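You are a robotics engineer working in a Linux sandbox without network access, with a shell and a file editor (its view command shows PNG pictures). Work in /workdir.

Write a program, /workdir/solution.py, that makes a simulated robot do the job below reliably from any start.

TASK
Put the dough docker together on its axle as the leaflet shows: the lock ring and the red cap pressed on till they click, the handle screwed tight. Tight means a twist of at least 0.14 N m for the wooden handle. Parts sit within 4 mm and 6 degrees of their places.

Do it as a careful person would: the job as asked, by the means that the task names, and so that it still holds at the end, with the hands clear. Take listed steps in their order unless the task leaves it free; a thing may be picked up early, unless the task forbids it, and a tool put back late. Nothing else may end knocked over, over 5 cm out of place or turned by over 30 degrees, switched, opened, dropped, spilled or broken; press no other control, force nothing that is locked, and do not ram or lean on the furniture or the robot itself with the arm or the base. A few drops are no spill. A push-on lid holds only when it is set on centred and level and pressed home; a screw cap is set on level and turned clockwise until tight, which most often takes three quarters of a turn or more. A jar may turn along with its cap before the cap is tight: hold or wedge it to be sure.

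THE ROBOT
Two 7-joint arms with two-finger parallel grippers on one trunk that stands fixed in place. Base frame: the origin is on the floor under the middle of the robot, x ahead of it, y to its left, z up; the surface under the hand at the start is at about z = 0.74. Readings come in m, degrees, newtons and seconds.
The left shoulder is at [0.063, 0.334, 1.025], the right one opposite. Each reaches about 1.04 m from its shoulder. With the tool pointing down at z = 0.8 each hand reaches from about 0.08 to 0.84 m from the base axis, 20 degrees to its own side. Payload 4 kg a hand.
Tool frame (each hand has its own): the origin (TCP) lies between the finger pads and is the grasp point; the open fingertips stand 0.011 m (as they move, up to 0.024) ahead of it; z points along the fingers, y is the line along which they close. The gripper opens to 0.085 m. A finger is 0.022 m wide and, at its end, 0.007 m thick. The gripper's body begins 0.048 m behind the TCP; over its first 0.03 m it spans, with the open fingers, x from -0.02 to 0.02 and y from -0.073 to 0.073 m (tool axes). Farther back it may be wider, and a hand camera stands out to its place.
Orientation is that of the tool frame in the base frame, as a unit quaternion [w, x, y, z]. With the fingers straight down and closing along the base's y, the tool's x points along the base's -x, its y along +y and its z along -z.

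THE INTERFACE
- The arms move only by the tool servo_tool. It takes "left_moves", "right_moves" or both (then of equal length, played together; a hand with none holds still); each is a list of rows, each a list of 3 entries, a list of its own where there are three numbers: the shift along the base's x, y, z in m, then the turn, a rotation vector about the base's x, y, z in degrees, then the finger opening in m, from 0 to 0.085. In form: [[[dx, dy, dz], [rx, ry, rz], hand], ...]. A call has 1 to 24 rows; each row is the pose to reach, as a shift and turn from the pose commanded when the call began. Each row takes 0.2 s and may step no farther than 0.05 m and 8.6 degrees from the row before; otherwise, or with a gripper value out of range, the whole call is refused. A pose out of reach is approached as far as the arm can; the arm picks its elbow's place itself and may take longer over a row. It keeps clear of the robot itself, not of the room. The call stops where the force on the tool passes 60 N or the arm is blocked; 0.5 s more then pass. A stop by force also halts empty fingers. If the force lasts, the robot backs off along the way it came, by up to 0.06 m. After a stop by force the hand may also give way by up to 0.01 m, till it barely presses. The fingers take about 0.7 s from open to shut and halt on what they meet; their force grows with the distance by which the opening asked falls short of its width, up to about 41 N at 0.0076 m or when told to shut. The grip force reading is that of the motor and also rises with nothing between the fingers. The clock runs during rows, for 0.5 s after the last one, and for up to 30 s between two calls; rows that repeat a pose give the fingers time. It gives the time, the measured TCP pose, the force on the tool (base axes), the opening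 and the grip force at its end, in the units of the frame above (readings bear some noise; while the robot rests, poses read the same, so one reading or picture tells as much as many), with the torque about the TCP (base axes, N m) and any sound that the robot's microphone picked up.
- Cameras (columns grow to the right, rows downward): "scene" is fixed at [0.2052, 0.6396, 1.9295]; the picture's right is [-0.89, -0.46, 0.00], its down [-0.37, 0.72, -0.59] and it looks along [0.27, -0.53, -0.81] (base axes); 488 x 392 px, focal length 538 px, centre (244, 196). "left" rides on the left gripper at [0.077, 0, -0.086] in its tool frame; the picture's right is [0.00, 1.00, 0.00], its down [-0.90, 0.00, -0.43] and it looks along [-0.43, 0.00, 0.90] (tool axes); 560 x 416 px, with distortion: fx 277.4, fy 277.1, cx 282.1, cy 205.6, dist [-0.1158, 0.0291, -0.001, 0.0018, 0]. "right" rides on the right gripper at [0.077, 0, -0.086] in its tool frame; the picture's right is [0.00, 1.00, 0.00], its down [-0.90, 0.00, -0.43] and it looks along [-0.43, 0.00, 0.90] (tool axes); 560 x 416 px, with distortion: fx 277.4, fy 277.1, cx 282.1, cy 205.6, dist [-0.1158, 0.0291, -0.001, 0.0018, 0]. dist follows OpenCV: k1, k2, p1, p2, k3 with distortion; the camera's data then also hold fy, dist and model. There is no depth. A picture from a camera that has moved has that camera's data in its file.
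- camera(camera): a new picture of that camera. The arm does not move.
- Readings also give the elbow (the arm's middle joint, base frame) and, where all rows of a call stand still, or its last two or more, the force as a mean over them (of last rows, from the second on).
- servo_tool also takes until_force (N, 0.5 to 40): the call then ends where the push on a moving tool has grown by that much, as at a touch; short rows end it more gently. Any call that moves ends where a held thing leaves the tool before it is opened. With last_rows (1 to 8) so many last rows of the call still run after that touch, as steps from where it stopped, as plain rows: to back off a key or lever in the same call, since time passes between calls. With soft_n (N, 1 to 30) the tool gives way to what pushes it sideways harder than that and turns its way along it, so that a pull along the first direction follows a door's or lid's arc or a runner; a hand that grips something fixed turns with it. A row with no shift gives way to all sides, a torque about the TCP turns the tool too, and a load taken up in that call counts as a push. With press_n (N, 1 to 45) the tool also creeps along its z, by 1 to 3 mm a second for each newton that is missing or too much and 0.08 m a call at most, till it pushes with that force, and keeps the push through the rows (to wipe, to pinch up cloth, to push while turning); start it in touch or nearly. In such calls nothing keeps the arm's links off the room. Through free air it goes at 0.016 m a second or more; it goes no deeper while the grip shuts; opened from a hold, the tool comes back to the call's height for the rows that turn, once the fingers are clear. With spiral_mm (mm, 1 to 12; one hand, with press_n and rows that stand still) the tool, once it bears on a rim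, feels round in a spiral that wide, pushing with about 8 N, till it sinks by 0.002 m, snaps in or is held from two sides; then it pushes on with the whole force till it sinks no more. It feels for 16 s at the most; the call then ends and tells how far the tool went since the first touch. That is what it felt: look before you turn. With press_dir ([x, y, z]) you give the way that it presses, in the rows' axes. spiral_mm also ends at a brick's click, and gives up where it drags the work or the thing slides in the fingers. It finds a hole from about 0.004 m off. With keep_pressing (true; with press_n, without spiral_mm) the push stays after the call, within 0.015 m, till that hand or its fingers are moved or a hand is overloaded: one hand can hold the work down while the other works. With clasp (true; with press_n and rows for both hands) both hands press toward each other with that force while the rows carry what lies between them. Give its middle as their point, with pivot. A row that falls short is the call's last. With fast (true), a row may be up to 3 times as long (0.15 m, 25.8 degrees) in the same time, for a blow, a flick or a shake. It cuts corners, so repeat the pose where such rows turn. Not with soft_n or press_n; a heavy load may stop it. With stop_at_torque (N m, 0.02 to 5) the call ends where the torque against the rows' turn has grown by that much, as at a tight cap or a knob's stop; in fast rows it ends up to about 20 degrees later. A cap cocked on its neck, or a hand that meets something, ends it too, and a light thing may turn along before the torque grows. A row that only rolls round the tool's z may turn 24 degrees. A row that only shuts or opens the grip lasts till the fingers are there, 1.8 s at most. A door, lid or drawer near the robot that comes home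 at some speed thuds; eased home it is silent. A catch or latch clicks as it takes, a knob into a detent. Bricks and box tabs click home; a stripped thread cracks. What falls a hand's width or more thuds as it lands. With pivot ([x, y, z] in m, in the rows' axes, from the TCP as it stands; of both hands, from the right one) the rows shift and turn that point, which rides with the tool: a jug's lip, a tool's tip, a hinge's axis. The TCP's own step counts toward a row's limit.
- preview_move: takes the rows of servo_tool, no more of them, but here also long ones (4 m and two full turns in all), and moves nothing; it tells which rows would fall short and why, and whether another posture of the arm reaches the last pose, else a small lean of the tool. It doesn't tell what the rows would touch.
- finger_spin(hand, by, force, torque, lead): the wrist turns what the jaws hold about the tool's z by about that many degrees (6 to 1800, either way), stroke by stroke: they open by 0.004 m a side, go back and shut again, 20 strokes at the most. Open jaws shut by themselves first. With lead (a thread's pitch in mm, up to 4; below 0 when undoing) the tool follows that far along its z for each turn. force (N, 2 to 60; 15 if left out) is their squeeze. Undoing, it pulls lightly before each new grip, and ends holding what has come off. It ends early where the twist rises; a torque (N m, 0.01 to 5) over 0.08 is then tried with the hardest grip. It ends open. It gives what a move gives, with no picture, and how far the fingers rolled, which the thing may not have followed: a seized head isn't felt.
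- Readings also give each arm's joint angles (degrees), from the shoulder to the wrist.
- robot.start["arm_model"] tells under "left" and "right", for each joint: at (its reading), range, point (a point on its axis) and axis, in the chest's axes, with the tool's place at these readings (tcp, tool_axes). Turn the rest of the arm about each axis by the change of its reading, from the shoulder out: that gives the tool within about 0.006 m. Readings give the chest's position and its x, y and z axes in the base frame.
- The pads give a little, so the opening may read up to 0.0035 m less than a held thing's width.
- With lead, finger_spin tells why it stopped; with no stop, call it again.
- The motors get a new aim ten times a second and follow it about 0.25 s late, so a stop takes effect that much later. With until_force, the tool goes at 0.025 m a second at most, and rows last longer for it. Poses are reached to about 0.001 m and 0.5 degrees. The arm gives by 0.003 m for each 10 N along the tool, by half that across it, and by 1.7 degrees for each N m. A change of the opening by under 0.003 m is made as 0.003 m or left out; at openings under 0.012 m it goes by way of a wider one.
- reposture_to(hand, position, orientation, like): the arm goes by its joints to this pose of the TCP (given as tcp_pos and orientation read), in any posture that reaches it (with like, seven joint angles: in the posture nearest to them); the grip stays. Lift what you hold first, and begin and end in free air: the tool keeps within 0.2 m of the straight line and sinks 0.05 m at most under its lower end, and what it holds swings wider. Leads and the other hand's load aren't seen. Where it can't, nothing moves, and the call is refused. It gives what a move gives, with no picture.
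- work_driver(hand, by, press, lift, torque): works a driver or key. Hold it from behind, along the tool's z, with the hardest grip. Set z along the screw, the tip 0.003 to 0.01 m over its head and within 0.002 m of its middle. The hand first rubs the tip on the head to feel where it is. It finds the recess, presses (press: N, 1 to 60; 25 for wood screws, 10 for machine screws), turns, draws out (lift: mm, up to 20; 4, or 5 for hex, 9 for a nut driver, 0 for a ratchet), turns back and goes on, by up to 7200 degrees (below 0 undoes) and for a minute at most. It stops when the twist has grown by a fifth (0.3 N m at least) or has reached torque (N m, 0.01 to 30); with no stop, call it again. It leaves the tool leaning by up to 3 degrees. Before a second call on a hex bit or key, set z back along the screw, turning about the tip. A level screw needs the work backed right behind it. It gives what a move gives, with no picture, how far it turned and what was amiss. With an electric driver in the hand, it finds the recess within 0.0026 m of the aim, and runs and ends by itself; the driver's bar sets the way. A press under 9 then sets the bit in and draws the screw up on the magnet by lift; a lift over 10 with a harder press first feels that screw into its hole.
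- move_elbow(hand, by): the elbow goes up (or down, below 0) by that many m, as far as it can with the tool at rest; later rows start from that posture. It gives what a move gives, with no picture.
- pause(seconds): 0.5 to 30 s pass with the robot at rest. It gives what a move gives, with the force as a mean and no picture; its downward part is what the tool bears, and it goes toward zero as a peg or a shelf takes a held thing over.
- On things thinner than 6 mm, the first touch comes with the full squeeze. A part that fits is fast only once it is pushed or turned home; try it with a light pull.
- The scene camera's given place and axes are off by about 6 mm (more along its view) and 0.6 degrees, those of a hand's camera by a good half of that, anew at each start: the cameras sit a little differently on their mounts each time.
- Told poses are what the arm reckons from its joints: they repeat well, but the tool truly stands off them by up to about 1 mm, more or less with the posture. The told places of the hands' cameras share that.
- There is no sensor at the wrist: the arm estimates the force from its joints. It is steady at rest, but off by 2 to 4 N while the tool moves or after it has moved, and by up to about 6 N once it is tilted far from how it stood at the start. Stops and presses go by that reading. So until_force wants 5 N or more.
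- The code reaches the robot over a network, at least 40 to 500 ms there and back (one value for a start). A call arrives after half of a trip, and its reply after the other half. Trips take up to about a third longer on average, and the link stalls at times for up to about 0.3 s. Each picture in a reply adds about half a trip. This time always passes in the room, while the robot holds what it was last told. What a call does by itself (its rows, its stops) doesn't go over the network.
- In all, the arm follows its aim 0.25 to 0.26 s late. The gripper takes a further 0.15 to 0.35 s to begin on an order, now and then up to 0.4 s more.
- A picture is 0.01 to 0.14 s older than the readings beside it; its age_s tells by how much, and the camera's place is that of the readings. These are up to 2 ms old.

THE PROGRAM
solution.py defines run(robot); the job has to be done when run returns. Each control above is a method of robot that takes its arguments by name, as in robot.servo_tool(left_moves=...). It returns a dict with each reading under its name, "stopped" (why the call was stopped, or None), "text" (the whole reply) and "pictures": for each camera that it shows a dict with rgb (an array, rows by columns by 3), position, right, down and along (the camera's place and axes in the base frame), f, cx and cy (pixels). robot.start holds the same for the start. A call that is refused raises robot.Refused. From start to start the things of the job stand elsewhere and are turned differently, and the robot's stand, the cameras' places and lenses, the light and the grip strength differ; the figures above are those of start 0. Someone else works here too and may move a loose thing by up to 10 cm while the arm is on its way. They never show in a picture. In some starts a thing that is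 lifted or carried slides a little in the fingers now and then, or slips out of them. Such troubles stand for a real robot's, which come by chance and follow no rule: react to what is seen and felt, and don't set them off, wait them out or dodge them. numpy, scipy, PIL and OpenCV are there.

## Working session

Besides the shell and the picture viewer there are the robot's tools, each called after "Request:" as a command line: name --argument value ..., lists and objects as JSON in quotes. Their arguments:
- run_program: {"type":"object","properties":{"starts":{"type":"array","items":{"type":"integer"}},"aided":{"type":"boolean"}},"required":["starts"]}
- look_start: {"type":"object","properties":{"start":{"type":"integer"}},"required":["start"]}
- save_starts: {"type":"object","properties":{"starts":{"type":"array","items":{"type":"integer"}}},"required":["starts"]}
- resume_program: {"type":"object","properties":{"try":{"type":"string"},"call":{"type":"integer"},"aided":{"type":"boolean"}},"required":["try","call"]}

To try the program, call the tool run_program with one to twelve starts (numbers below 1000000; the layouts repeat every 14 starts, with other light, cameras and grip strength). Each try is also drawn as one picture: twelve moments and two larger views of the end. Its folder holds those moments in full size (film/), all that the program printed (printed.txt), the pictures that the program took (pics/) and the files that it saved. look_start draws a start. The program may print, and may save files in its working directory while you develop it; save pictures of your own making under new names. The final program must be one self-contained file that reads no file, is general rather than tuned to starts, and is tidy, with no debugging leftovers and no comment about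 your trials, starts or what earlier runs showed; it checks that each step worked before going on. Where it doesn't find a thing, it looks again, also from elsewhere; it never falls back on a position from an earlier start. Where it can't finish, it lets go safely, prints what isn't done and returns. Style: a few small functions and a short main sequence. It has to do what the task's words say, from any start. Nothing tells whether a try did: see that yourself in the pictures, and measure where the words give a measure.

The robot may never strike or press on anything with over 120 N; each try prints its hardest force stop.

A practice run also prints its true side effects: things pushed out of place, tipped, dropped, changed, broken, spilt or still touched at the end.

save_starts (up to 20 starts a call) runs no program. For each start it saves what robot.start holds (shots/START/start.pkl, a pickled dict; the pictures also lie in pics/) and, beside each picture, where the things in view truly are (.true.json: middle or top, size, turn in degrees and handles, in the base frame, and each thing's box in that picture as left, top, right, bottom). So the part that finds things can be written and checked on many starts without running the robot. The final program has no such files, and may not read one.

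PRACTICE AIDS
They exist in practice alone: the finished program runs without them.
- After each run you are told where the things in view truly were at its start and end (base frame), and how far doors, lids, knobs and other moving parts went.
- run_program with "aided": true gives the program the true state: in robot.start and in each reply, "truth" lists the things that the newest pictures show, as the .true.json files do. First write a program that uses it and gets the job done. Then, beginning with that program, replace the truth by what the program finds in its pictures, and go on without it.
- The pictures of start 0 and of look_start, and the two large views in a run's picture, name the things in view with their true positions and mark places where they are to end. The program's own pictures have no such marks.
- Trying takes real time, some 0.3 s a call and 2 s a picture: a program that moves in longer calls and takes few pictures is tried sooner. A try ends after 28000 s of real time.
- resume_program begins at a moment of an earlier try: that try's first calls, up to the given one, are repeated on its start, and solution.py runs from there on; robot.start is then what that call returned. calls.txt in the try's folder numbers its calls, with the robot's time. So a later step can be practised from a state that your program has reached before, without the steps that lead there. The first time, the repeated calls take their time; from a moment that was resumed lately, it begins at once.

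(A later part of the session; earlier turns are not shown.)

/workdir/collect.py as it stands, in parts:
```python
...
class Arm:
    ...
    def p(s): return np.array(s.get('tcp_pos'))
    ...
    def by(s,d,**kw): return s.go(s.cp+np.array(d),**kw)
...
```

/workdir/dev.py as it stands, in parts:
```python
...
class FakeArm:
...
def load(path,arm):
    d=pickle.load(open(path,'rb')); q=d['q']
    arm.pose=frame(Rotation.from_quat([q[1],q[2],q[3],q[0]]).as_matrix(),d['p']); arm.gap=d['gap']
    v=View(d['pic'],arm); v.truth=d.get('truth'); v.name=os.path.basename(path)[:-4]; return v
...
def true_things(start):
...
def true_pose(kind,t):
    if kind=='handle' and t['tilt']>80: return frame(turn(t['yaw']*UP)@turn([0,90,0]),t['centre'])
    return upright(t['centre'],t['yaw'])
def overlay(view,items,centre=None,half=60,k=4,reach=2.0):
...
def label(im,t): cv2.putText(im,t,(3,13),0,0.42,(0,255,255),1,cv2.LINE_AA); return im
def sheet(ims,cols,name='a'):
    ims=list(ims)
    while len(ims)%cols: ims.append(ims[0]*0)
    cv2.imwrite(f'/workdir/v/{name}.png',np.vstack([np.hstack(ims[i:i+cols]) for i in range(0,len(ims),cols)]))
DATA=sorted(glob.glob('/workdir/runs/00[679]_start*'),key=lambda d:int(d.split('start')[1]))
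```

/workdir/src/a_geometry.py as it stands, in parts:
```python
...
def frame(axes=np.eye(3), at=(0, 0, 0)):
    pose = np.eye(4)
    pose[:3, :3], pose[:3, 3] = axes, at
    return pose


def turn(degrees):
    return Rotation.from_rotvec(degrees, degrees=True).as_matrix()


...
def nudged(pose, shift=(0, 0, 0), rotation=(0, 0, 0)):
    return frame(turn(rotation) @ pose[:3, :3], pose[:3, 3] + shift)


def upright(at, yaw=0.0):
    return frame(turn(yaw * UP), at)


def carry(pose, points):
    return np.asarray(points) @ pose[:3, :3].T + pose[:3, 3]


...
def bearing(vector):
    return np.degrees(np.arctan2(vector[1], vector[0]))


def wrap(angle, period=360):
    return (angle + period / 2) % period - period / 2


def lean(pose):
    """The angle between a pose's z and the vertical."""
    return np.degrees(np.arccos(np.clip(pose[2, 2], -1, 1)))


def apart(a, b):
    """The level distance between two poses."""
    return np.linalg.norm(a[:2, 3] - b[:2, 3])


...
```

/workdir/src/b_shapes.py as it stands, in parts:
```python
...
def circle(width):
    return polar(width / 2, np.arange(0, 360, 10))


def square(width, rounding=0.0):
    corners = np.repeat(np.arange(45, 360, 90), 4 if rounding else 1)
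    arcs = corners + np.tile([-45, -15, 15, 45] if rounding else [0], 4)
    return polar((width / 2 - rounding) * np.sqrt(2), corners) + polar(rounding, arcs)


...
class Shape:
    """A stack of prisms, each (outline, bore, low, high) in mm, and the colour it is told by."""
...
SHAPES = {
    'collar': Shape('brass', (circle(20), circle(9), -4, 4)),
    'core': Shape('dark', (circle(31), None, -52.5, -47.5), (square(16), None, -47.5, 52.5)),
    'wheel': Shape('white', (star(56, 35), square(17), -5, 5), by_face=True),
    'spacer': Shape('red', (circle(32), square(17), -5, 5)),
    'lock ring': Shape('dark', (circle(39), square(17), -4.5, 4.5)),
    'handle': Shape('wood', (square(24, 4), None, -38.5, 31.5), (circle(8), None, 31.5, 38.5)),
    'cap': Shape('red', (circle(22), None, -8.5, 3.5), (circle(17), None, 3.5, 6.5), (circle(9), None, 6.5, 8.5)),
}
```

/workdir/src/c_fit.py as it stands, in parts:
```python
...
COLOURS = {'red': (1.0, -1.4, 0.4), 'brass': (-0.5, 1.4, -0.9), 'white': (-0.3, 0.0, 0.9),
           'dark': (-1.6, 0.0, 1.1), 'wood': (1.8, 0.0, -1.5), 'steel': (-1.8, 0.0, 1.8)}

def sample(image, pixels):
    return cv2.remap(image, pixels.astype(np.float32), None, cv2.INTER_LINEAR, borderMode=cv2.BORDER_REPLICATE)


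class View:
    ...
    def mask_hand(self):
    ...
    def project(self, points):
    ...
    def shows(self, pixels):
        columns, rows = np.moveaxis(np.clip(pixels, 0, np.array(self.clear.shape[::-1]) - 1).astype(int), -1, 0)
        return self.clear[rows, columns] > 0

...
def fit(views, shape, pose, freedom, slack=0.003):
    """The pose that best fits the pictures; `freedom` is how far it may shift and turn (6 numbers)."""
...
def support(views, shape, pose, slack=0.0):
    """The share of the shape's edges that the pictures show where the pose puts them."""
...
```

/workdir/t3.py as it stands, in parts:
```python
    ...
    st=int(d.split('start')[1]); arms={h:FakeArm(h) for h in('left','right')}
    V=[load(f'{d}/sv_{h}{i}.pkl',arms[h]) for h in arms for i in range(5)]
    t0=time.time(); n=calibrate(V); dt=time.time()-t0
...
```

View /workdir/v/a.png

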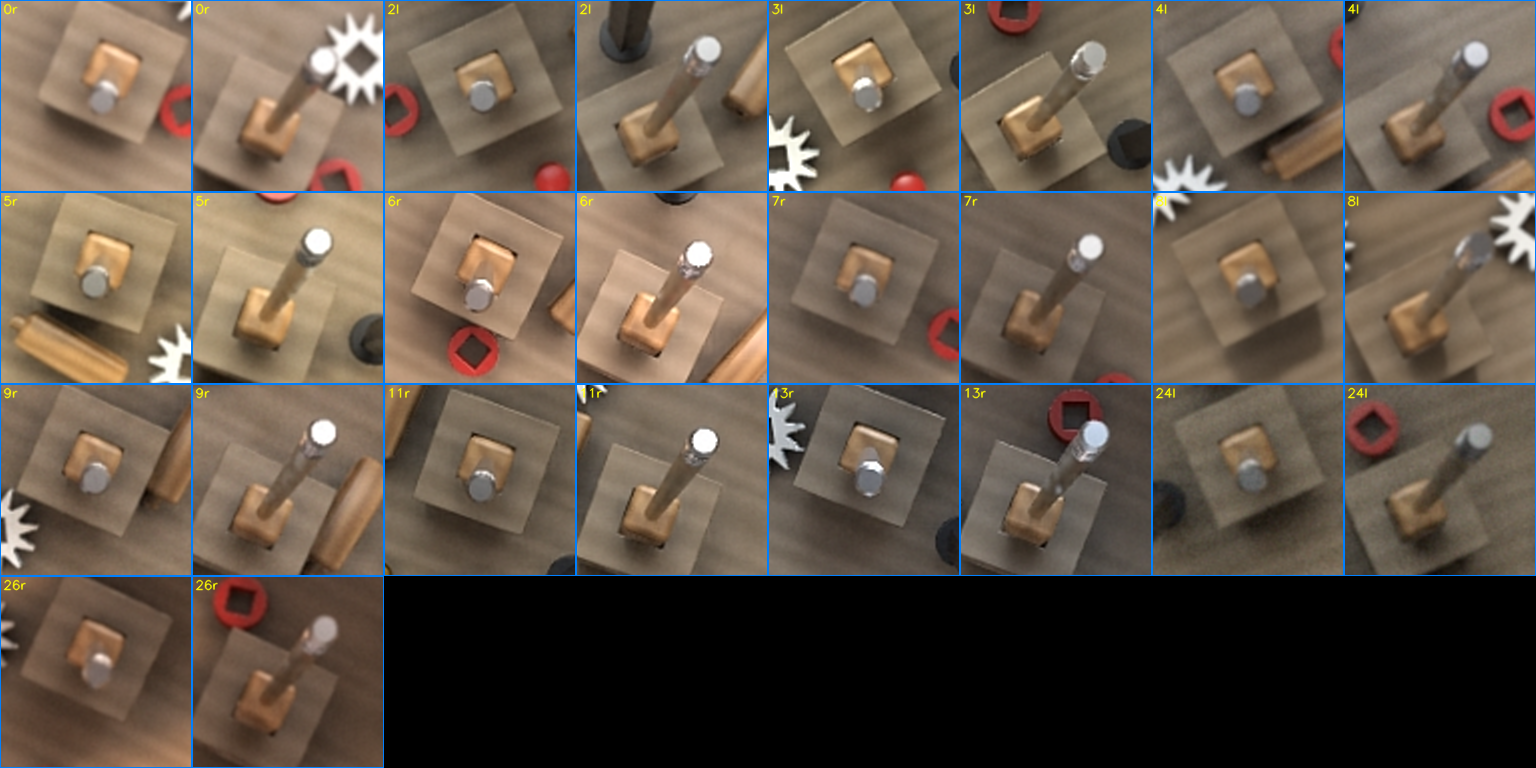

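```bash
cd /workdir && cat > t5.py <<'E'
from dev import *
cal=pickle.load(open('cal.pkl','rb')); ims=[]
G=np.stack(np.meshgrid(np.arange(0.24,-0.26,-0.001),np.arange(0.46,-0.46,-0.001),indexing='ij'),-1)
for d in DATA:
    st=int(d.split('start')[1]); ax=[t for k,t in true_things(st) if k=='axle'][0]
    arms={h:FakeArm(h) for h in('left','right')}
    for h in arms: arms[h].mount_error=cal[d][h]
    V=[load(f'{d}/sv_{h}{i}.pkl',arms[h]) for h in arms for i in range(5)]
    B=upright((*ax['centre'][:2],0.752),ax['yaw']+90); P=carry(B,np.dstack([G,0*G[...,0]]))
    S=[]
    for v in V:
        px=v.project(P); s=sample(v.rgb,px); s[~v.shows(px)]=np.nan; S.append(s)
    im=np.nan_to_num(np.nanmean(S,0)); im=im/np.median(im[200:300,100:800].reshape(-1,3),0)*[150,130,110]; ims.append(im)
M=np.median(ims,0)
out=np.clip((M-130)*1.6+130,0,255).astype(np.uint8)[...,::-1].copy(); out=cv2.resize(out,None,fx=1.6,fy=1.6)
for x in np.arange(-0.25,0.24,0.05): cv2.putText(out,f'-{x:.2f}'.replace('--','- -'),(0,int((0.24-x)*1600)+4),0,0.4,(0,255,255),1)
for y in np.arange(-0.45,0.46,0.05): cv2.putText(out,f'|{y:.2f}',(int((0.46-y)*1600)-2,790),0,0.4,(0,255,255),1)
cv2.imwrite('v/a.png',out)
sheet([label(cv2.resize(np.clip(i,0,255).astype(np.uint8)[...,::-1].copy(),None,fx=0.42,fy=0.42,interpolation=cv2.INTER_AREA),d[-7:]) for i,d in zip(ims,DATA)],4,'b')
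E
python3 t5.py 2>/dev/null
```

```text
(no output)
```

View /workdir/v/a.png

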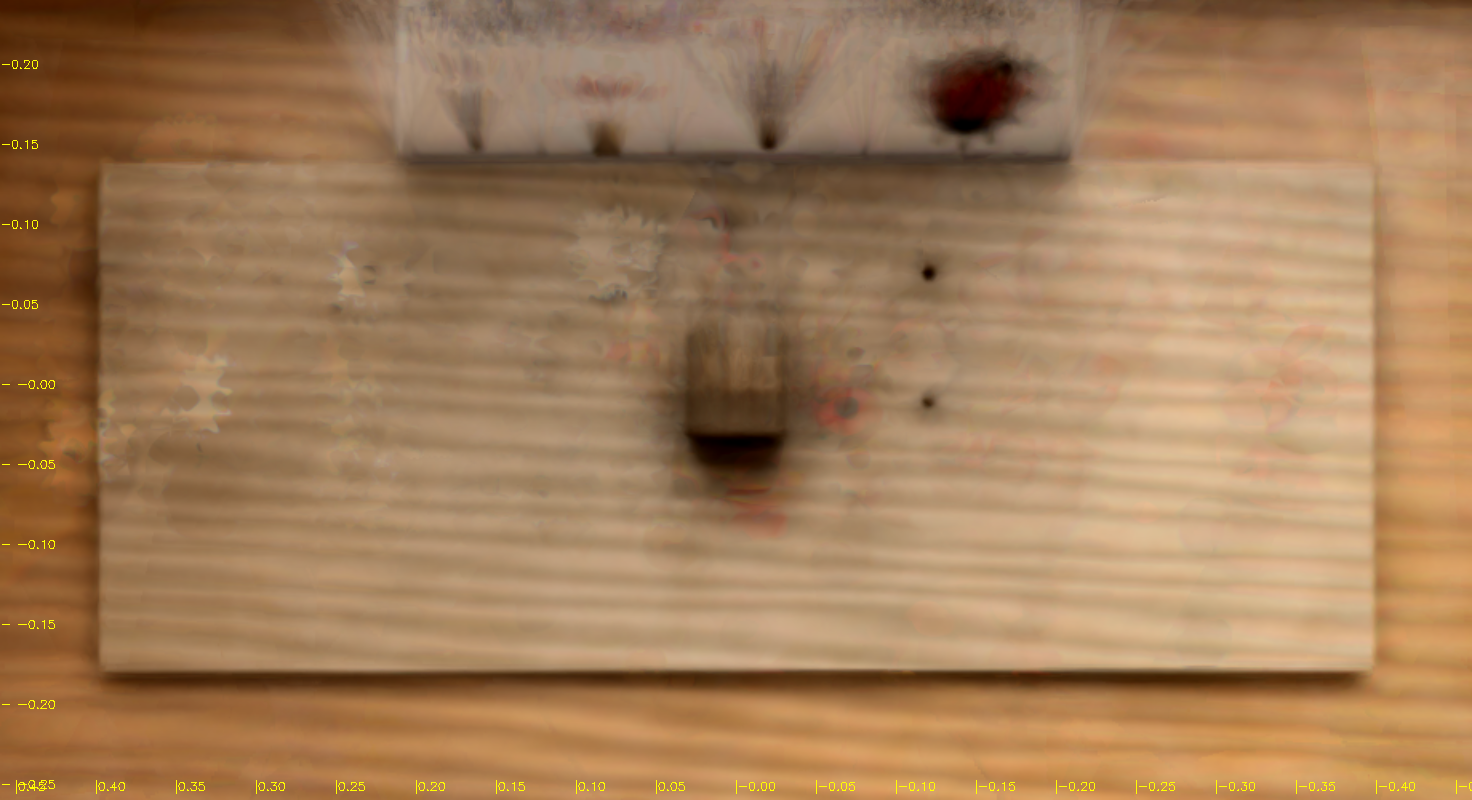

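View /workdir/v/b.png

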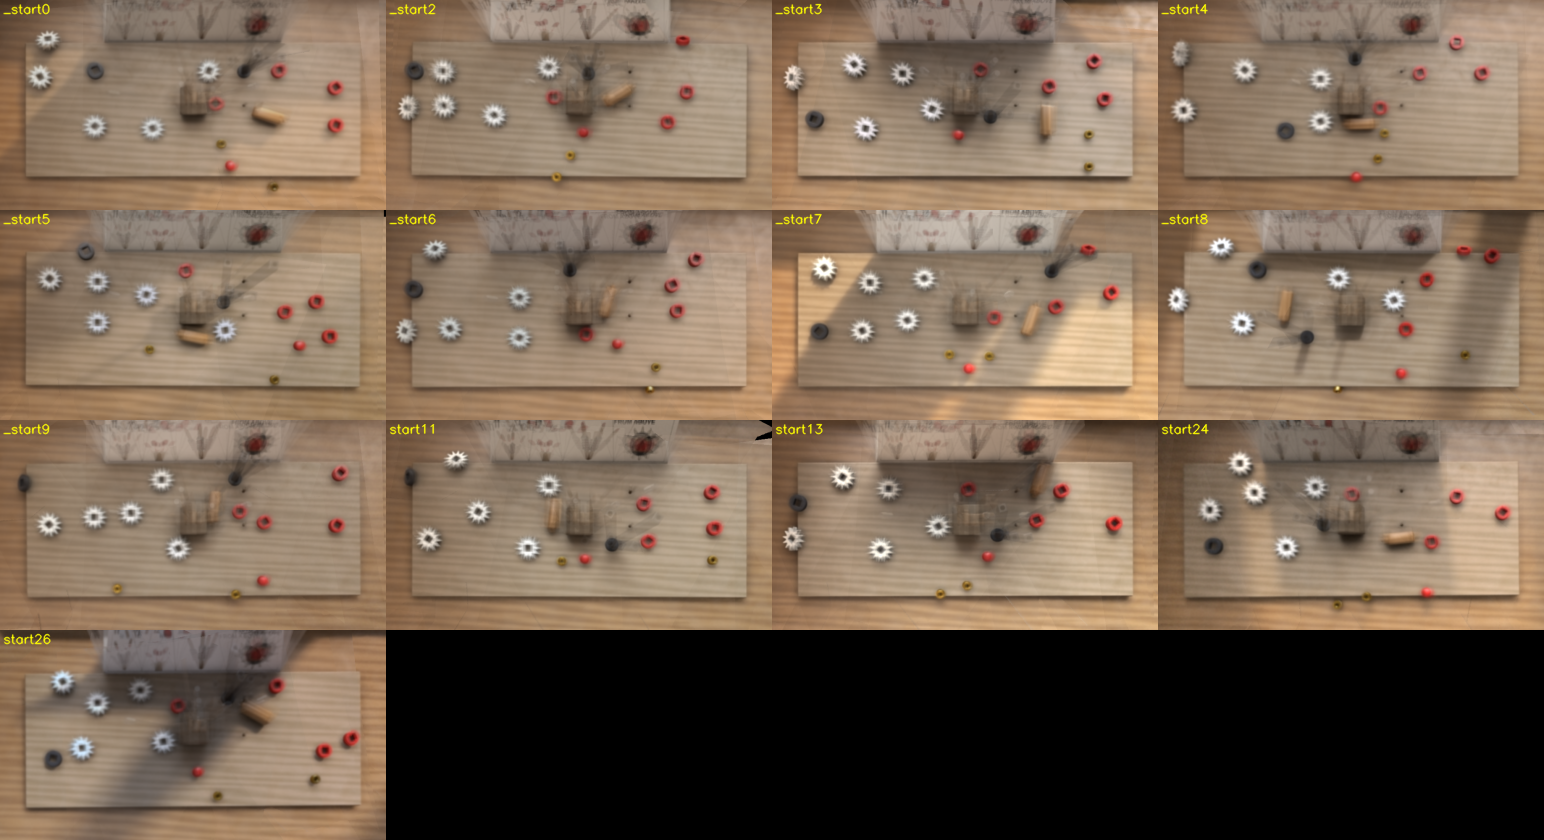

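```bash
cd /workdir
python3 - <<'E'
import re
s=open('src/b_shapes.py').read()
s=s.replace("""(circle(9), None, 6.5, 8.5)),
}""","""(circle(9), None, 6.5, 8.5)),
    'stub': Shape('wood', (square(24, 4), None, -22, 0)),
    'tip': Shape('steel', (circle(7.6), None, -1, 0)),
}
NEEDED = {'collar': 2, 'core': 1, 'wheel': 5, 'spacer': 4, 'lock ring': 1, 'handle': 1, 'cap': 1}
TALL = ('core', 'handle')""")
open('src/b_shapes.py','w').write(s)
s=open('src/c_fit.py').read()
s=s.replace("'steel': (-1.8, 0.0, 1.8)","'steel': (-1.3, 0.0, 1.8)")
open('src/c_fit.py','w').write(s)
E
cat > src/d_find.py <<'E'
# ---------------------------------------------------------------- the bench

TABLE_Z, BOARD_Z, BLOCK_Z, STUB_Z, TIP_Z = 0.740, 0.752, 0.803, 0.827, 0.961
CORNER, EXTENT, CELL = np.array([0.0, -0.85]), np.array([1.1, 1.7]), 0.002
GRID = CORNER + np.moveaxis(np.mgrid[:EXTENT[0]:CELL, :EXTENT[1]:CELL], 0, -1)
# The board and what is fixed to it, as outlines around the axle.
BOARD = np.array([(-0.180, -0.399), (0.140, -0.399), (0.140, 0.399), (-0.180, 0.399)])
PEGS = ((0.070, -0.120), (-0.012, -0.120))
LEAFLET_FOOT, LEAFLET_HALF, LEAFLET_SLOPE = 0.140, 0.215, 1.96


class Relief:
    """How high things stand at each place, in cells of a millimetre."""

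    def __init__(self, heights=None):
        self.heights = np.full(np.rint(EXTENT / MM).astype(int), TABLE_Z, np.float32) if heights is None else heights

    def add(self, points, top=None):
        """Raises the hull of the points to their highest one, or to `top`."""
        cells = np.rint((points[:, :2] - CORNER) / MM).astype(np.int32)
        inside = cv2.fillConvexPoly(np.zeros(self.heights.shape, np.uint8), cv2.convexHull(cells[:, ::-1].copy()), 1)
        np.maximum(self.heights, top or points[:, 2].max(), out=self.heights, where=inside > 0)

    def grown(self, margin):
        size = 2 * round(margin / MM) + 1
        return Relief(cv2.dilate(self.heights, cv2.getStructuringElement(cv2.MORPH_ELLIPSE, (size, size))))

    def headroom(self, points):
        """How far the lowest of the points stays above what is under it."""
        cells = np.clip(np.rint((points[..., :2] - CORNER) / MM).astype(int), 0, np.array(self.heights.shape) - 1)
        return (points[..., 2] - self.heights[cells[..., 0], cells[..., 1]]).min(-1)


def laid_out(board, outline):
    return carry(board, np.c_[outline, np.zeros(len(outline))])


def bench_relief(board):
    """The table, the board, its block and pegs, the leaflet, and the room beyond the table."""
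    relief = Relief()
    relief.add(laid_out(board, BOARD), BOARD_Z)
    relief.add(laid_out(board, square(0.066)), BLOCK_Z)
    relief.add(laid_out(board, square(0.026)), STUB_Z)
    for peg in PEGS:
        relief.add(laid_out(board, circle(0.008) + peg), BOARD_Z + 0.02)
    for behind in np.arange(0, 0.16, 0.004):
        strip = [(LEAFLET_FOOT + x, y) for x in (behind, 0.2) for y in (-LEAFLET_HALF, LEAFLET_HALF)]
        relief.add(laid_out(board, strip), BOARD_Z + behind * LEAFLET_SLOPE)
    return relief


# ---------------------------------------------------------------- finding things

FLAT = (0.01, 0.01, 0.0001, 0.01, 0.01, 20)
FREE = (0.01, 0.01, 0.005, 15, 15, 15)


class Thing:
    def __init__(self, kind, pose, quality):
        self.kind, self.pose, self.quality, self.shape = kind, pose, quality, SHAPES[kind]

    @property
    def points(self):
        return carry(self.pose, self.shape.points)


def colour_maps(views, z):
    """How strongly each cell of the level plane at z shows each colour, as a mean over the pictures."""
    sums, count = dict.fromkeys(COLOURS, 0), 0.2
    for view in views:
        pixels = view.project(np.dstack([GRID, np.full(GRID.shape[:2], z)]))
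        seen = view.shows(pixels)
        logs = np.log(sample(view.rgb, pixels) + 12)
        logs[~seen] = np.median(logs[seen], 0) if seen.any() else 3
        around = cv2.medianBlur((80 * (logs - 2.45)).astype(np.uint8), 51) / 80 + 2.456
        maps = {colour: (logs - around) @ weights for colour, weights in COLOURS.items()}
        maps['wood'] = maps['wood'] - np.maximum(maps['red'], 0) - 2 * np.maximum(maps['brass'] - 0.1, 0)
        sums, count = {c: sums[c] + seen * np.clip(maps[c], -0.2, 0.6) for c in maps}, count + seen
    return {colour: (total / count).astype(np.float32) for colour, total in sums.items()}


def likeness(strength, points):
    """How well the hull of the points, seen from above, matches a colour map around each cell."""
    hull = cv2.convexHull(np.rint(points[:, 1::-1] / CELL + 40).astype(np.int32))
    inside = cv2.fillConvexPoly(np.zeros((81, 81), np.float32), hull, 1)
    rim = cv2.dilate(inside, np.ones((11, 11))) - cv2.dilate(inside, np.ones((3, 3)))
    return cv2.filter2D(strength, -1, cv2.GaussianBlur(inside / inside.sum() - rim / rim.sum(), (0, 0), 1.5))


def peaks(score, least):
    """The cells where a score is highest within 2 cm, the best first."""
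    cells = np.argwhere((score >= cv2.dilate(score, np.ones((19, 19)))) & (score > least))
    return sorted(map(tuple, cells), key=lambda cell: -score[cell])


def views_of(views, point, count=5):
    """The pictures that show a point from nearest by."""
    showing = [v for v in views if v.shows(v.project(point + 0.01 * np.r_[np.eye(3), -np.eye(3)])).all()]
    return sorted(showing, key=lambda view: np.linalg.norm(view.pose[:3, 3] - point))[:count]


def spin_to_fit(views, kind, pose):
    """The pose turned about its own z so that its square and its spikes match best."""
    if kind in ('collar', 'cap') or (kind in TALL and lean(pose) > 45):
        return pose
    turned = [pose @ upright((0, 0, 0), yaw) for yaw in np.arange(0, 90, 6 if kind == 'wheel' else 15)]
    return max(turned, key=lambda p: support(views, SHAPES[kind], p, 0.002))


def settle(views, kind, pose, freedom, slack=0.004):
    """The thing fitted near a rough pose whose turn about its own z isn't known."""
    for _ in range(2):
        pose = fit(views, SHAPES[kind], spin_to_fit(views[:3], kind, pose), freedom, slack)
    clearest = sorted(support([view], SHAPES[kind], pose) for view in views)[-3:]
    return Thing(kind, pose, np.mean(clearest))


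def attitudes(kind):
    """The ways in which a part can rest, the upright one first."""
    tilts, step = ((90,), 15) if kind in TALL else ((22, 45, 90), 30)
    return [np.eye(3)] + [turn(azimuth * UP) @ turn([0, tilt, 0]) for tilt in tilts for azimuth in range(0, 360, step)]


def identify(views, kind, poses):
    """The best fit of a kind from rough poses at one place, of which the first is upright."""
    best = settle(views, kind, poses[0], FLAT)
    if best.quality < 0.88:
        poses = sorted(poses, key=lambda pose: -support(views[:3], SHAPES[kind], pose, 0.004))
        tilted = [settle(views, kind, pose, FREE) for pose in poses[:3]]
        best = max([best] + tilted, key=lambda thing: thing.quality - 0.05 * (thing is not best))
    return best


def search(views, board, kinds):
    """The loose parts of these kinds that the pictures show, the clearest first."""
    maps, ground, found = colour_maps(views, BOARD_Z + 0.008), Relief(), []
    ground.add(laid_out(board, BOARD), BOARD_Z)
    bench = bench_relief(board)
    for kind in kinds:
        shape, ways = SHAPES[kind], attitudes(kind)
        scores = np.array([likeness(maps[shape.colour], shape.points @ axes.T) for axes in ways])
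        spots = [cell for cell in peaks(scores.max(0), 0.07)
                 if bench.headroom(np.array([[*GRID[cell], BOARD_Z + 0.03]])) > 0]
        for row, column in spots[:NEEDED[kind] + 6]:
            near = views_of(views, np.r_[GRID[row, column], BOARD_Z])
            poses = [frame(axes, (*GRID[row, column], 0)) for axes in ways]
            poses = [nudged(pose, -ground.headroom(carry(pose, shape.points)) * UP) for pose in poses]
            if near:
                found.append(identify(near, kind, poses))
    things = []
    for thing in sorted(found, key=lambda thing: -thing.quality):
        if thing.quality > 0.5 and all(apart(thing.pose, other.pose) > 0.02 for other in things):
            things.append(thing)
    return things


def find_board(views):
    """The board's frame: under the axle, with x toward the leaflet. None if the axle isn't seen."""
    wood, found = likeness(colour_maps(views, STUB_Z - 0.006)['wood'], SHAPES['stub'].points), []
    for cell in peaks(wood, 0.03)[:8]:
        near = views_of(views, np.r_[GRID[cell], STUB_Z])
        if near:
            stub = settle(near, 'stub', upright((*GRID[cell], STUB_Z)), FLAT)
            tip = settle(near, 'tip', upright((*stub.pose[:2, 3], TIP_Z)), FLAT, 0.003)
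            found.append((stub.quality * tip.quality, *stub.pose[:2, 3]))
    quality, x, y = max(found, default=(0, 0, 0))
    rim = np.linspace(BOARD, np.roll(BOARD, -1, 0), 40, endpoint=False)[3:-2]
    outward = 0.004 * np.array([(0, -1), (1, 0), (0, 1), (-1, 0)])

    def contrast(board):
        total = 0
        for view in views:
            pixels = np.array([view.project(laid_out(board, (rim + way).reshape(-1, 2))) for way in (-outward, outward)])
            inner, outer = np.log(sample(view.rgb, pixels) + 12) @ (-1, 0, 1)
            total += np.clip(inner - outer, -0.1, 0.1)[view.shows(pixels).all(0)].sum()
        return total

    yaws = np.arange(-40, 40, 0.25)
    scores = np.convolve([contrast(upright((x, y, BOARD_Z), yaw)) for yaw in yaws], np.hanning(9), 'same')
    print('board', quality, sorted(found)[-2][0])
    return upright((x, y, BOARD_Z), yaws[scores.argmax()]) if quality > 0.2 else None


def calibrate(views):
    """Finds how each camera really sits on its hand, from flat parts seen from many sides."""
    marks, sightings = [], []
    for view in views:
        maps = colour_maps([view], BOARD_Z + 0.008)
        for kind in ('wheel', 'spacer'):
            shape = SHAPES[kind]
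            for cell in peaks(likeness(maps[shape.colour], 0.8 * shape.points), 0.15):
                thing = settle([view], kind, upright((*GRID[cell], BOARD_Z + shape.height / 2)), FLAT)
                if thing.quality < 0.7:
                    continue
                at = thing.pose[:3, 3]
                same = [i for i, mark in enumerate(marks) if np.linalg.norm(mark - at) < 0.028]
                if not same:
                    marks.append(at)
                sightings.append((view, same[0] if same else len(marks) - 1, view.project(at)))
    arms = list({view.arm.name: view.arm for view in views}.values())
    marks, spread = np.array(marks), np.tile([0.005] * 3 + [0.5] * 3, len(arms))

    def misses(unknowns):
        errors, shifts = unknowns[:len(spread)], unknowns[len(spread):].reshape(-1, 2) * MM
        for arm, error in zip(arms, (errors * spread).reshape(-1, 6)):
            arm.mount_error = frame(turn(error[3:]), error[:3])
        places = marks + np.c_[shifts, np.zeros(len(marks))]
        return np.r_[np.ravel([view.project(places[i]) - pixel for view, i, pixel in sightings]), 0.3 * errors]

    best = least_squares(misses, np.zeros(len(spread) + 2 * len(marks)), loss='soft_l1', f_scale=0.3, diff_step=None)
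    left_over = np.median(np.abs(misses(best.x)))
    for view in views:
        view.mask_hand()
    return len(sightings), left_over


E
cat > t6.py <<'E'
from dev import *
from multiprocessing import Pool
cal=pickle.load(open('cal.pkl','rb'))
def one(d):
    cv2.setNumThreads(1)
    st=int(d.split('start')[1]); T=true_things(st); ax=[t for k,t in T if k=='axle'][0]
    arms={h:FakeArm(h) for h in('left','right')}
    for h in arms: arms[h].mount_error=cal[d][h]
    V=[load(f'{d}/sv_{h}{i}.pkl',arms[h]) for h in arms for i in range(5)]
    t0=time.time(); B=find_board(V); t1=time.time()
    o=f"{st}: board err {(B[:2,3]-ax['centre'][:2])*1000} yaw {bearing(B[:,0])-ax['yaw']-90:.1f} {t1-t0:.1f}s "
    th=search(V,B,NEEDED); o+=f'{time.time()-t1:.1f}s minq '
    used=set(); q=[]; bad=''
    for k,t in T:
        if k=='axle': continue
        c=[(np.linalg.norm(x.pose[:3,3]-t['centre']),i) for i,x in enumerate(th) if x.kind==k]
        if not c or min(c)[0]>0.02: bad+=f"\n   MISS {k} {t['centre']} {t['tilt']}"; continue
        e,i=min(c); used.add(i); q.append(th[i].quality); tl=t['tilt']%180
        ye=wrap(bearing(th[i].pose[:,0])-t['yaw'],90) if k not in('collar','cap','handle') and tl==0 else wrap(bearing(th[i].pose[:,2])-t['yaw']) if k=='handle' else 0
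        if e>0.0022 or abs(lean(th[i].pose)-tl)>4 or th[i].quality<0.7 or abs(ye)>4: bad+=f"\n   {k} err {(th[i].pose[:3,3]-t['centre'])*1000} lean {lean(th[i].pose):.0f}/{tl} yaw {ye:.0f} q {th[i].quality:.2f}"
    for i,x in enumerate(th):
        if i not in used: bad+=f'\n   EXTRA {x.kind} {x.pose[:3,3]} {lean(x.pose):.0f} q {x.quality:.2f}'
    return o+f'{min(q):.2f}'+bad,(B,[(x.kind,x.pose,x.quality) for x in th])
if __name__=='__main__':
    np.set_printoptions(precision=3)
    with Pool(os.cpu_count()) as p: R=p.map(one,DATA)
    for r in R: print(r[0])
    pickle.dump({d:r[1] for d,r in zip(DATA,R)},open('found.pkl','wb'))
E
nproc; time OMP_NUM_THREADS=1 OPENBLAS_NUM_THREADS=1 python3 t6.py
```

```text
2
board 0.2945179944434285 0.017142037091319045
board 0.3560310416284812 0.0077117926070850796
board 0.3013071653328701 0.025749325132191418
board 0.3398026980421673 0.002987741874083831
board 0.47552146883632085 0.0034433338939752075
board 0.4005063419614997 0.04699132838234359
board 0.34110675026500775 0.0
board 0.2916652364658809 0.0038395648162943717
board 0.43816768584038773 0.0
board 0.1737233674668015 0.019573821258898037
board 0.35430974407043947 0.0028219258744305283
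board 0.36446984279218364 0.002925523133297212
board 0.36371790998781206 0.029459272009383093multiprocessing.pool.RemoteTraceback: 
"""
Traceback (most recent call last):
  File "/workdir/t6.py", line 11, in one
    o=f"{st}: board err {(B[:2,3]-ax['centre'][:2])*1000} yaw {bearing(B[:,0])-ax['yaw']-90:.1f} {t1-t0:.1f}s "
                          ~^^^^^^
TypeError: 'NoneType' object is not subscriptable
"""

The above exception was the direct cause of the following exception:

Traceback (most recent call last):
  File "/workdir/t6.py", line 26, in <module>
    with Pool(os.cpu_count()) as p: R=p.map(one,DATA)
                                      ~~~~~^^^^^^^^^^
TypeError: 'NoneType' object is not subscriptable

real	2m10.022s
user	4m11.605s
sys	0m4.645s
```

```bash
cd /workdir && sed -i "s/    print('board', quality, sorted(found)\[-2\]\[0\])\n//; s/if quality > 0.2 else None/if quality > 0.08 else None/" src/d_find.py && sed -i "/print('board', quality/d" src/d_find.py && time OMP_NUM_THREADS=1 OPENBLAS_NUM_THREADS=1 python3 t6.py
```

```text
0: board err [-1.624 -1.227] yaw 0.0 2.1s 21.1s minq 0.56
   collar err [0.812 1.218 0.062] lean 60/0 yaw 0 q 0.61
   collar err [-0.657  0.555 -0.005] lean 0/0 yaw 0 q 0.68
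   MISS wheel [0.723, -0.143, 0.757] 0
   spacer err [-0.863 -0.172 -1.325] lean 6/0 yaw -4 q 0.84
   wheel err [0.242 2.214 8.286] lean 27/0 yaw -3 q 0.56
   lock ring err [-0.777  0.642  0.485] lean 0/0 yaw 1 q 0.69
   MISS handle [0.61, -0.278, 0.764] 91
   EXTRA core [ 0.209 -0.202  0.756] 86 q 0.58
2: board err [-1.14  -0.998] yaw -0.5 1.9s 17.9s minq 0.63
   collar err [-0.966 -0.152 -0.074] lean 39/0 yaw 0 q 0.84
   collar err [-0.744  0.135 -0.588] lean 39/0 yaw 0 q 0.82
   handle err [ 0.624  0.151 -0.672] lean 92/91 yaw 1 q 0.63
   EXTRA lock ring [0.813 0.688 0.752] 56 q 0.91
   EXTRA lock ring [0.753 0.685 0.752] 56 q 0.90
   EXTRA cap [1.077 0.148 0.757] 53 q 0.85
   EXTRA spacer [1.083 0.021 0.756] 31 q 0.83
   EXTRA core [0.191 0.393 0.756] 92 q 0.54
   EXTRA core [0.566 0.683 0.747] 88 q 0.52
   EXTRA core [0.531 0.681 0.747] 93 q 0.50
3: board err [-0.738 -0.465] yaw 0.0 1.9s 18.4s minq 0.60
   collar err [-0.439 -0.098  0.791] lean 33/0 yaw 0 q 0.68
   collar err [-0.491  0.484  0.458] lean 34/0 yaw 0 q 0.66
   MISS wheel [0.726, 0.223, 0.757] 0
   handle err [ 2.362 -0.052  2.332] lean 90/91 yaw 0 q 0.60
   EXTRA spacer [1.075 0.044 0.755] 32 q 0.57
   EXTRA cap [1.063 0.161 0.755] 48 q 0.51
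4: board err [-1.522  2.007] yaw 0.0 2.0s 20.1s minq 0.57
   collar err [-0.307  0.835  0.47 ] lean 42/0 yaw 0 q 0.81
   MISS wheel [0.703, 0.077, 0.757] 0
   wheel err [-0.327 -0.131  0.794] lean 25/26 yaw 0 q 0.57
   lock ring err [-0.753  0.605  0.471] lean 0/0 yaw -5 q 0.79
   handle err [ 0.305 -0.749 -2.539] lean 79/91 yaw -1 q 0.62
   EXTRA lock ring [ 0.222 -0.219  0.756] 50 q 0.57
   EXTRA wheel [0.492 0.608 0.763] 55 q 0.53
5: board err [-0.908  0.563] yaw -0.5 2.3s 17.5s minq 0.53
   collar err [-0.459  0.21  -0.258] lean 35/0 yaw 0 q 0.85
   MISS core [0.682, -0.176, 0.805] 0
   MISS wheel [0.615, -0.18, 0.757] 0
   MISS wheel [0.695, 0.007, 0.757] 0
   handle err [ 1.439  0.276 -2.745] lean 92/91 yaw -1 q 0.53
   EXTRA lock ring [ 0.228 -0.108  0.756] 46 q 0.61
   EXTRA lock ring [ 0.223 -0.201  0.757] 50 q 0.60
6: board err [-2.254  1.101] yaw 0.0 2.0s 19.4s minq 0.65
   collar err [-0.685  1.401  0.177] lean 104/49 yaw 0 q 0.65
   MISS wheel [0.711, 0.056, 0.757] 0
   handle err [-0.013  0.014 -1.764] lean 96/91 yaw 1 q 0.73
7: board err [-1.744  1.739] yaw 0.0 2.0s 17.2s minq 0.62
   collar err [-1.14   0.755  1.394] lean 41/0 yaw 0 q 0.85
   core err [-1.171  0.777 -0.518] lean 0/0 yaw -4 q 0.91
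   spacer err [-2.187  1.029 -0.745] lean 47/37 yaw 0 q 0.81
   handle err [-2.212  0.739 -1.142] lean 91/91 yaw -1 q 0.62
   EXTRA core [ 0.231 -0.084  0.758] 94 q 0.52
   EXTRA wheel [0.239 0.286 0.763] 50 q 0.50
8: board err [-1.053 -1.968] yaw -0.5 2.0s 20.4s minq 0.68
   collar err [ 0.511  0.428 -3.292] lean 96/48 yaw 0 q 0.71
   wheel err [-0.211 -0.68   1.615] lean 17/18 yaw 0 q 0.68
   MISS handle [0.642, 0.188, 0.764] 91
   EXTRA lock ring [0.202 0.229 0.756] 48 q 0.64
   EXTRA lock ring [ 0.2   -0.207  0.757] 44 q 0.58
   EXTRA core [0.192 0.047 0.756] 99 q 0.54
   EXTRA wheel [0.58  0.638 0.763] 52 q 0.53
9: board err [-1.574  0.305] yaw 0.2 2.0s 16.8s minq 0.54
   collar err [-0.493 -1.679  0.675] lean 42/0 yaw 0 q 0.87
   collar err [-0.597  0.155  0.868] lean 43/0 yaw 0 q 0.80
   handle err [-0.893  1.088 -1.744] lean 87/91 yaw 0 q 0.54
   EXTRA lock ring [ 0.224 -0.079  0.756] 46 q 0.58
   EXTRA handle [0.456 0.55  0.752] 98 q 0.53
   EXTRA spacer [ 1.036 -0.028  0.755] 55 q 0.50
11: board err [-2.559 -1.731] yaw -0.2 1.9s 16.8s minq 0.57
   handle err [3.897 0.063 1.865] lean 90/91 yaw -180 q 0.57
   EXTRA lock ring [ 0.244 -0.095  0.756] 47 q 0.57
   EXTRA wheel [0.549 0.562 0.763] 59 q 0.53
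   EXTRA lock ring [0.21  0.197 0.756] 44 q 0.51
13: board err [-0.455  0.019] yaw 0.0 1.9s 18.0s minq 0.74
   collar err [-0.218 -0.119  1.295] lean 40/0 yaw 0 q 0.77
   collar err [-0.486  0.016  1.436] lean 105/0 yaw 0 q 0.74
   MISS wheel [0.738, 0.183, 0.757] 0
   MISS handle [0.729, -0.277, 0.764] 91
   EXTRA lock ring [ 0.203 -0.332  0.756] 45 q 0.59
   EXTRA core [0.194 0.177 0.757] 88 q 0.53
24: board err [-0.831 -1.554] yaw 0.5 1.9s 18.3s minq 0.64
   collar err [-0.219 -1.75   2.602] lean 102/0 yaw 0 q 0.67
   collar err [ 0.654 -0.151  1.493] lean 35/0 yaw 0 q 0.70
   MISS core [0.669, 0.155, 0.805] 0
   MISS wheel [0.754, 0.178, 0.757] 0
   handle err [ 0.471  0.968 -2.581] lean 90/91 yaw -0 q 0.64
   EXTRA spacer [1.069 0.05  0.755] 33 q 0.56
   EXTRA core [0.236 0.108 0.756] 84 q 0.53
   EXTRA wheel [0.443 0.68  0.763] 49 q 0.52
   EXTRA wheel [0.532 0.686 0.763] 48 q 0.50
26: board err [-1.426 -0.377] yaw 0.2 2.0s 20.0s minq 0.63
   collar err [-1.468  1.092  1.15 ] lean 52/0 yaw 0 q 0.77
   collar err [-0.898  0.179  1.014] lean 42/0 yaw 0 q 0.74
   MISS core [0.741, -0.246, 0.805] 0
   spacer err [-0.491  0.711  0.212] lean 5/0 yaw 1 q 0.79
   handle err [ 1.222 -1.1   -2.47 ] lean 87/91 yaw 2 q 0.63
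   EXTRA lock ring [ 0.222 -0.206  0.756] 50 q 0.59
   EXTRA cap [ 1.083 -0.019  0.755] 54 q 0.59
   EXTRA cap [ 1.071 -0.14   0.755] 50 q 0.56
   EXTRA wheel [0.502 0.783 0.764] 65 q 0.50
real	2m23.791s
user	4m22.207s
sys	0m4.473s
```

```bash
cd /workdir && cat > t7.py <<'E'
from dev import *
cal=pickle.load(open('cal.pkl','rb')); F=pickle.load(open('found.pkl','rb')); ims=[]
for st,kind,near in [(0,'wheel',(0.723,-0.143)),(3,'wheel',(0.726,0.223)),(5,'wheel',(0.615,-0.18)),(5,'core',(0.682,-0.176)),(26,'core',(0.741,-0.246)),(0,'handle',(0.61,-0.278)),(8,'handle',(0.642,0.188)),(13,'handle',(0.729,-0.277))]:
    d=[x for x in DATA if x.endswith(f'start{st}')][0]
    arms={h:FakeArm(h) for h in('left','right')}
    for h in arms: arms[h].mount_error=cal[d][h]
    V=[load(f'{d}/sv_{h}{i}.pkl',arms[h]) for h in arms for i in range(5)]
    t=min([t for k,t in true_things(st) if k==kind],key=lambda t:np.hypot(*(np.array(t['centre'][:2])-near)))
    p=true_pose(kind,t); sh=SHAPES[kind]
    m=colour_maps(V,0.76)[sh.colour]; sc=np.max([likeness(m,sh.points@a.T) for a in attitudes(kind)],0)
    pk=peaks(sc,0.03); i=int(np.argmin([np.linalg.norm(GRID[c]-p[:2,3]) for c in pk]))
    vs=views_of(V,p[:3,3]*[1,1,0]+[0,0,0.752]); th=settle(vs,kind,p,FLAT)
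    print(st,kind,'peak rank',i,'off',(GRID[pk[i]]-p[:2,3])*1000,'score',sc[pk[i]],'q',th.quality,len(vs))
    c=np.rint((p[:2,3]-CORNER)/CELL).astype(int); crop=m[c[0]-30:c[0]+30,c[1]-30:c[1]+30][::-1,::-1]
    ims.append(label(cv2.cvtColor(cv2.resize(np.clip(crop*400+80,0,255).astype(np.uint8),(192,192),interpolation=cv2.INTER_NEAREST),8),f'{st}{kind}'))
    for v in (vs*3)[:3]: ims.append(overlay(v,[(sh,th.pose)],half=48 if kind!='wheel' else 32,k=2 if kind!='wheel' else 3))
sheet(ims,8)
E
python3 t7.py
```

```text
0 wheel peak rank 6 off [ 5. -1.] score 0.22284168 q 0.8344263587648536 5
3 wheel peak rank 1 off [4. 3.] score 0.2921769 q 0.952031991625407 5
5 wheel peak rank 1 off [5. 2.] score 0.2830505 q 0.9290074597864636 5
5 core peak rank 7 off [0. 0.] score 0.29294908 q 0.8472494560777014 5
26 core peak rank 16 off [-3.  0.] score 0.27741253 q 0.6702947276428852 5
0 handle peak rank 4 off [2. 0.] score 0.2769299 q 0.43909488546677194 5
8 handle peak rank 0 off [4. 2.] score 0.320468 q 0.5831364803223537 5
13 handle peak rank 0 off [-17.   3.] score 0.26187617 q 0.7077317049306986 5
```

View /workdir/v/a.png

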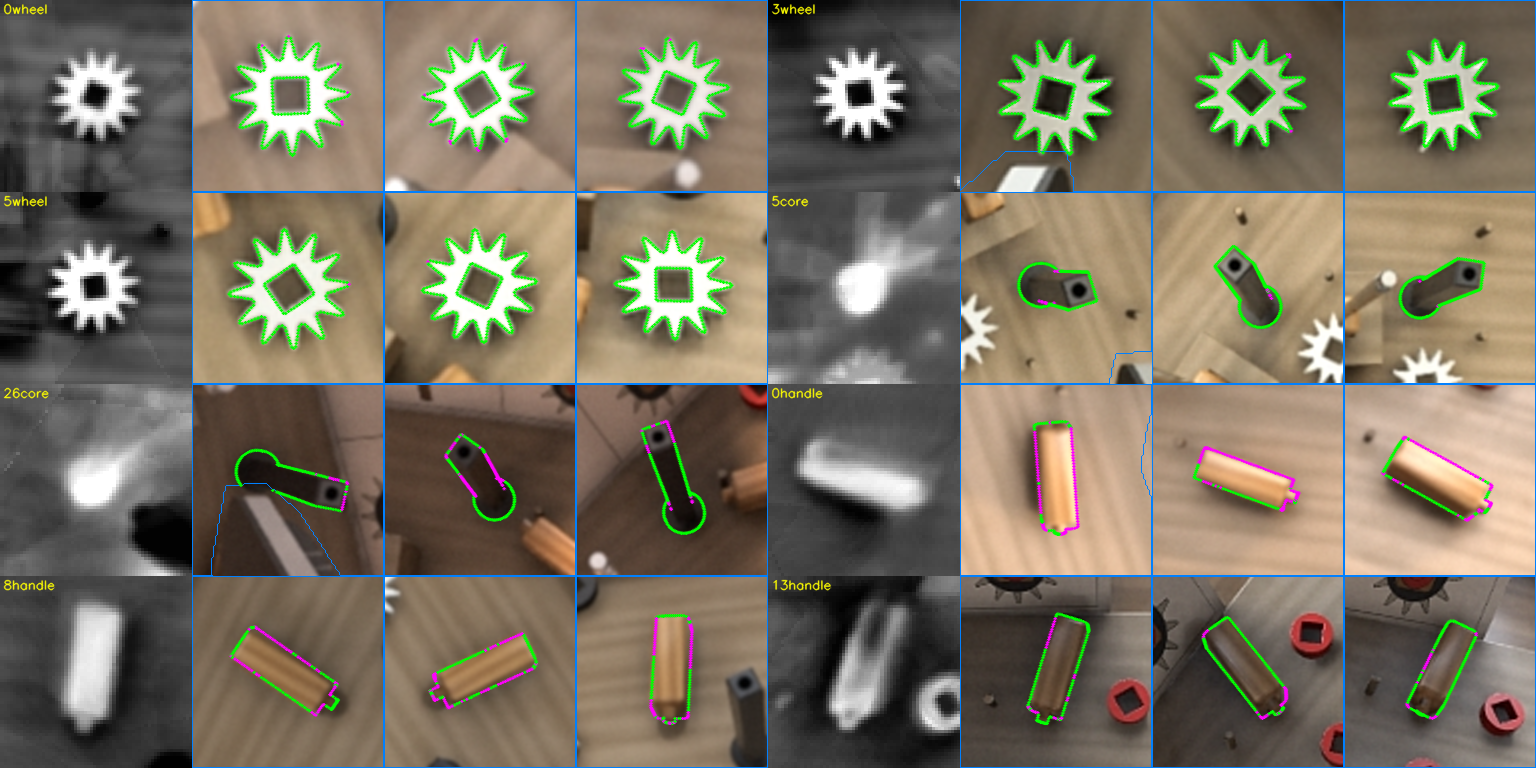

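```bash
cd /workdir && cat > t8.py <<'E'
from dev import *
cal=pickle.load(open('cal.pkl','rb')); ims=[]; sets=[]
for d in DATA:
    st=int(d.split('start')[1]); t=[t for k,t in true_things(st) if k=='handle'][0]; p=true_pose('handle',t)
    arms={h:FakeArm(h) for h in('left','right')}
    for h in arms: arms[h].mount_error=cal[d][h]
    V=[load(f,arms['left' if 'left' in f else 'right']) for f in glob.glob(d+'/hv*.pkl')+glob.glob(d+'/sv*.pkl')]
    sets.append((views_of(V,p[:3,3],4),p))
d=[x for x in DATA if x.endswith('start0')][0]; a=FakeArm('right'); a.mount_error=cal[d]['right']
p=sets[0][1]
for n in('han0','han1'):
    v=load(f'runs/003_start0/{n}.pkl',a); ims.append(overlay(v,[],centre=p[:3,3],half=96,k=2))
for vs,p in sets[1:7]: ims.append(overlay(vs[0],[],centre=p[:3,3],half=64,k=3))
sheet(ims,4)
for w,r,lo,hi in [(24,4,-38.5,31.5),(24,8,-38.5,31.5),(24,11.9,-38.5,31.5),(22,4,-38.5,31.5),(22,7,-38.5,31.5),(23,6,-38.5,31.5),(23,6,-38,30.5),(24,8,-38,30)]:
    sh=Shape('wood',(square(w,r),None,lo,hi),(circle(8),None,hi,38.5)); q=[]
    for vs,p in sets:
        pp=fit(vs,sh,p,(0.01,0.01,0.0003,0.5,0.5,10)); q.append(support(vs,sh,pp))
    print(w,r,lo,hi,np.round(q,2),np.mean(q).round(3))
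E
python3 t8.py
```

```text
24 4 -38.5 31.5 [0.43 0.61 0.6  0.54 0.5  0.49 0.59 0.5  0.6  0.54 0.69 0.6  0.47] 0.55
24 8 -38.5 31.5 [0.42 0.55 0.58 0.52 0.51 0.48 0.61 0.47 0.57 0.48 0.66 0.55 0.46] 0.528
24 11.9 -38.5 31.5 [0.36 0.53 0.56 0.51 0.52 0.5  0.6  0.44 0.49 0.48 0.62 0.57 0.5 ] 0.514
22 4 -38.5 31.5 [0.44 0.6  0.54 0.5  0.53 0.53 0.6  0.52 0.55 0.52 0.64 0.54 0.46] 0.538
22 7 -38.5 31.5 [0.42 0.53 0.48 0.48 0.54 0.52 0.55 0.45 0.48 0.49 0.57 0.53 0.48] 0.502
23 6 -38.5 31.5 [0.44 0.59 0.59 0.52 0.53 0.52 0.63 0.49 0.57 0.51 0.67 0.56 0.47] 0.545
23 6 -38 30.5 [0.47 0.64 0.61 0.57 0.58 0.57 0.69 0.55 0.6  0.52 0.73 0.61 0.5 ] 0.587
24 8 -38 30 [0.48 0.6  0.64 0.58 0.56 0.55 0.7  0.53 0.6  0.49 0.74 0.61 0.51] 0.584
```

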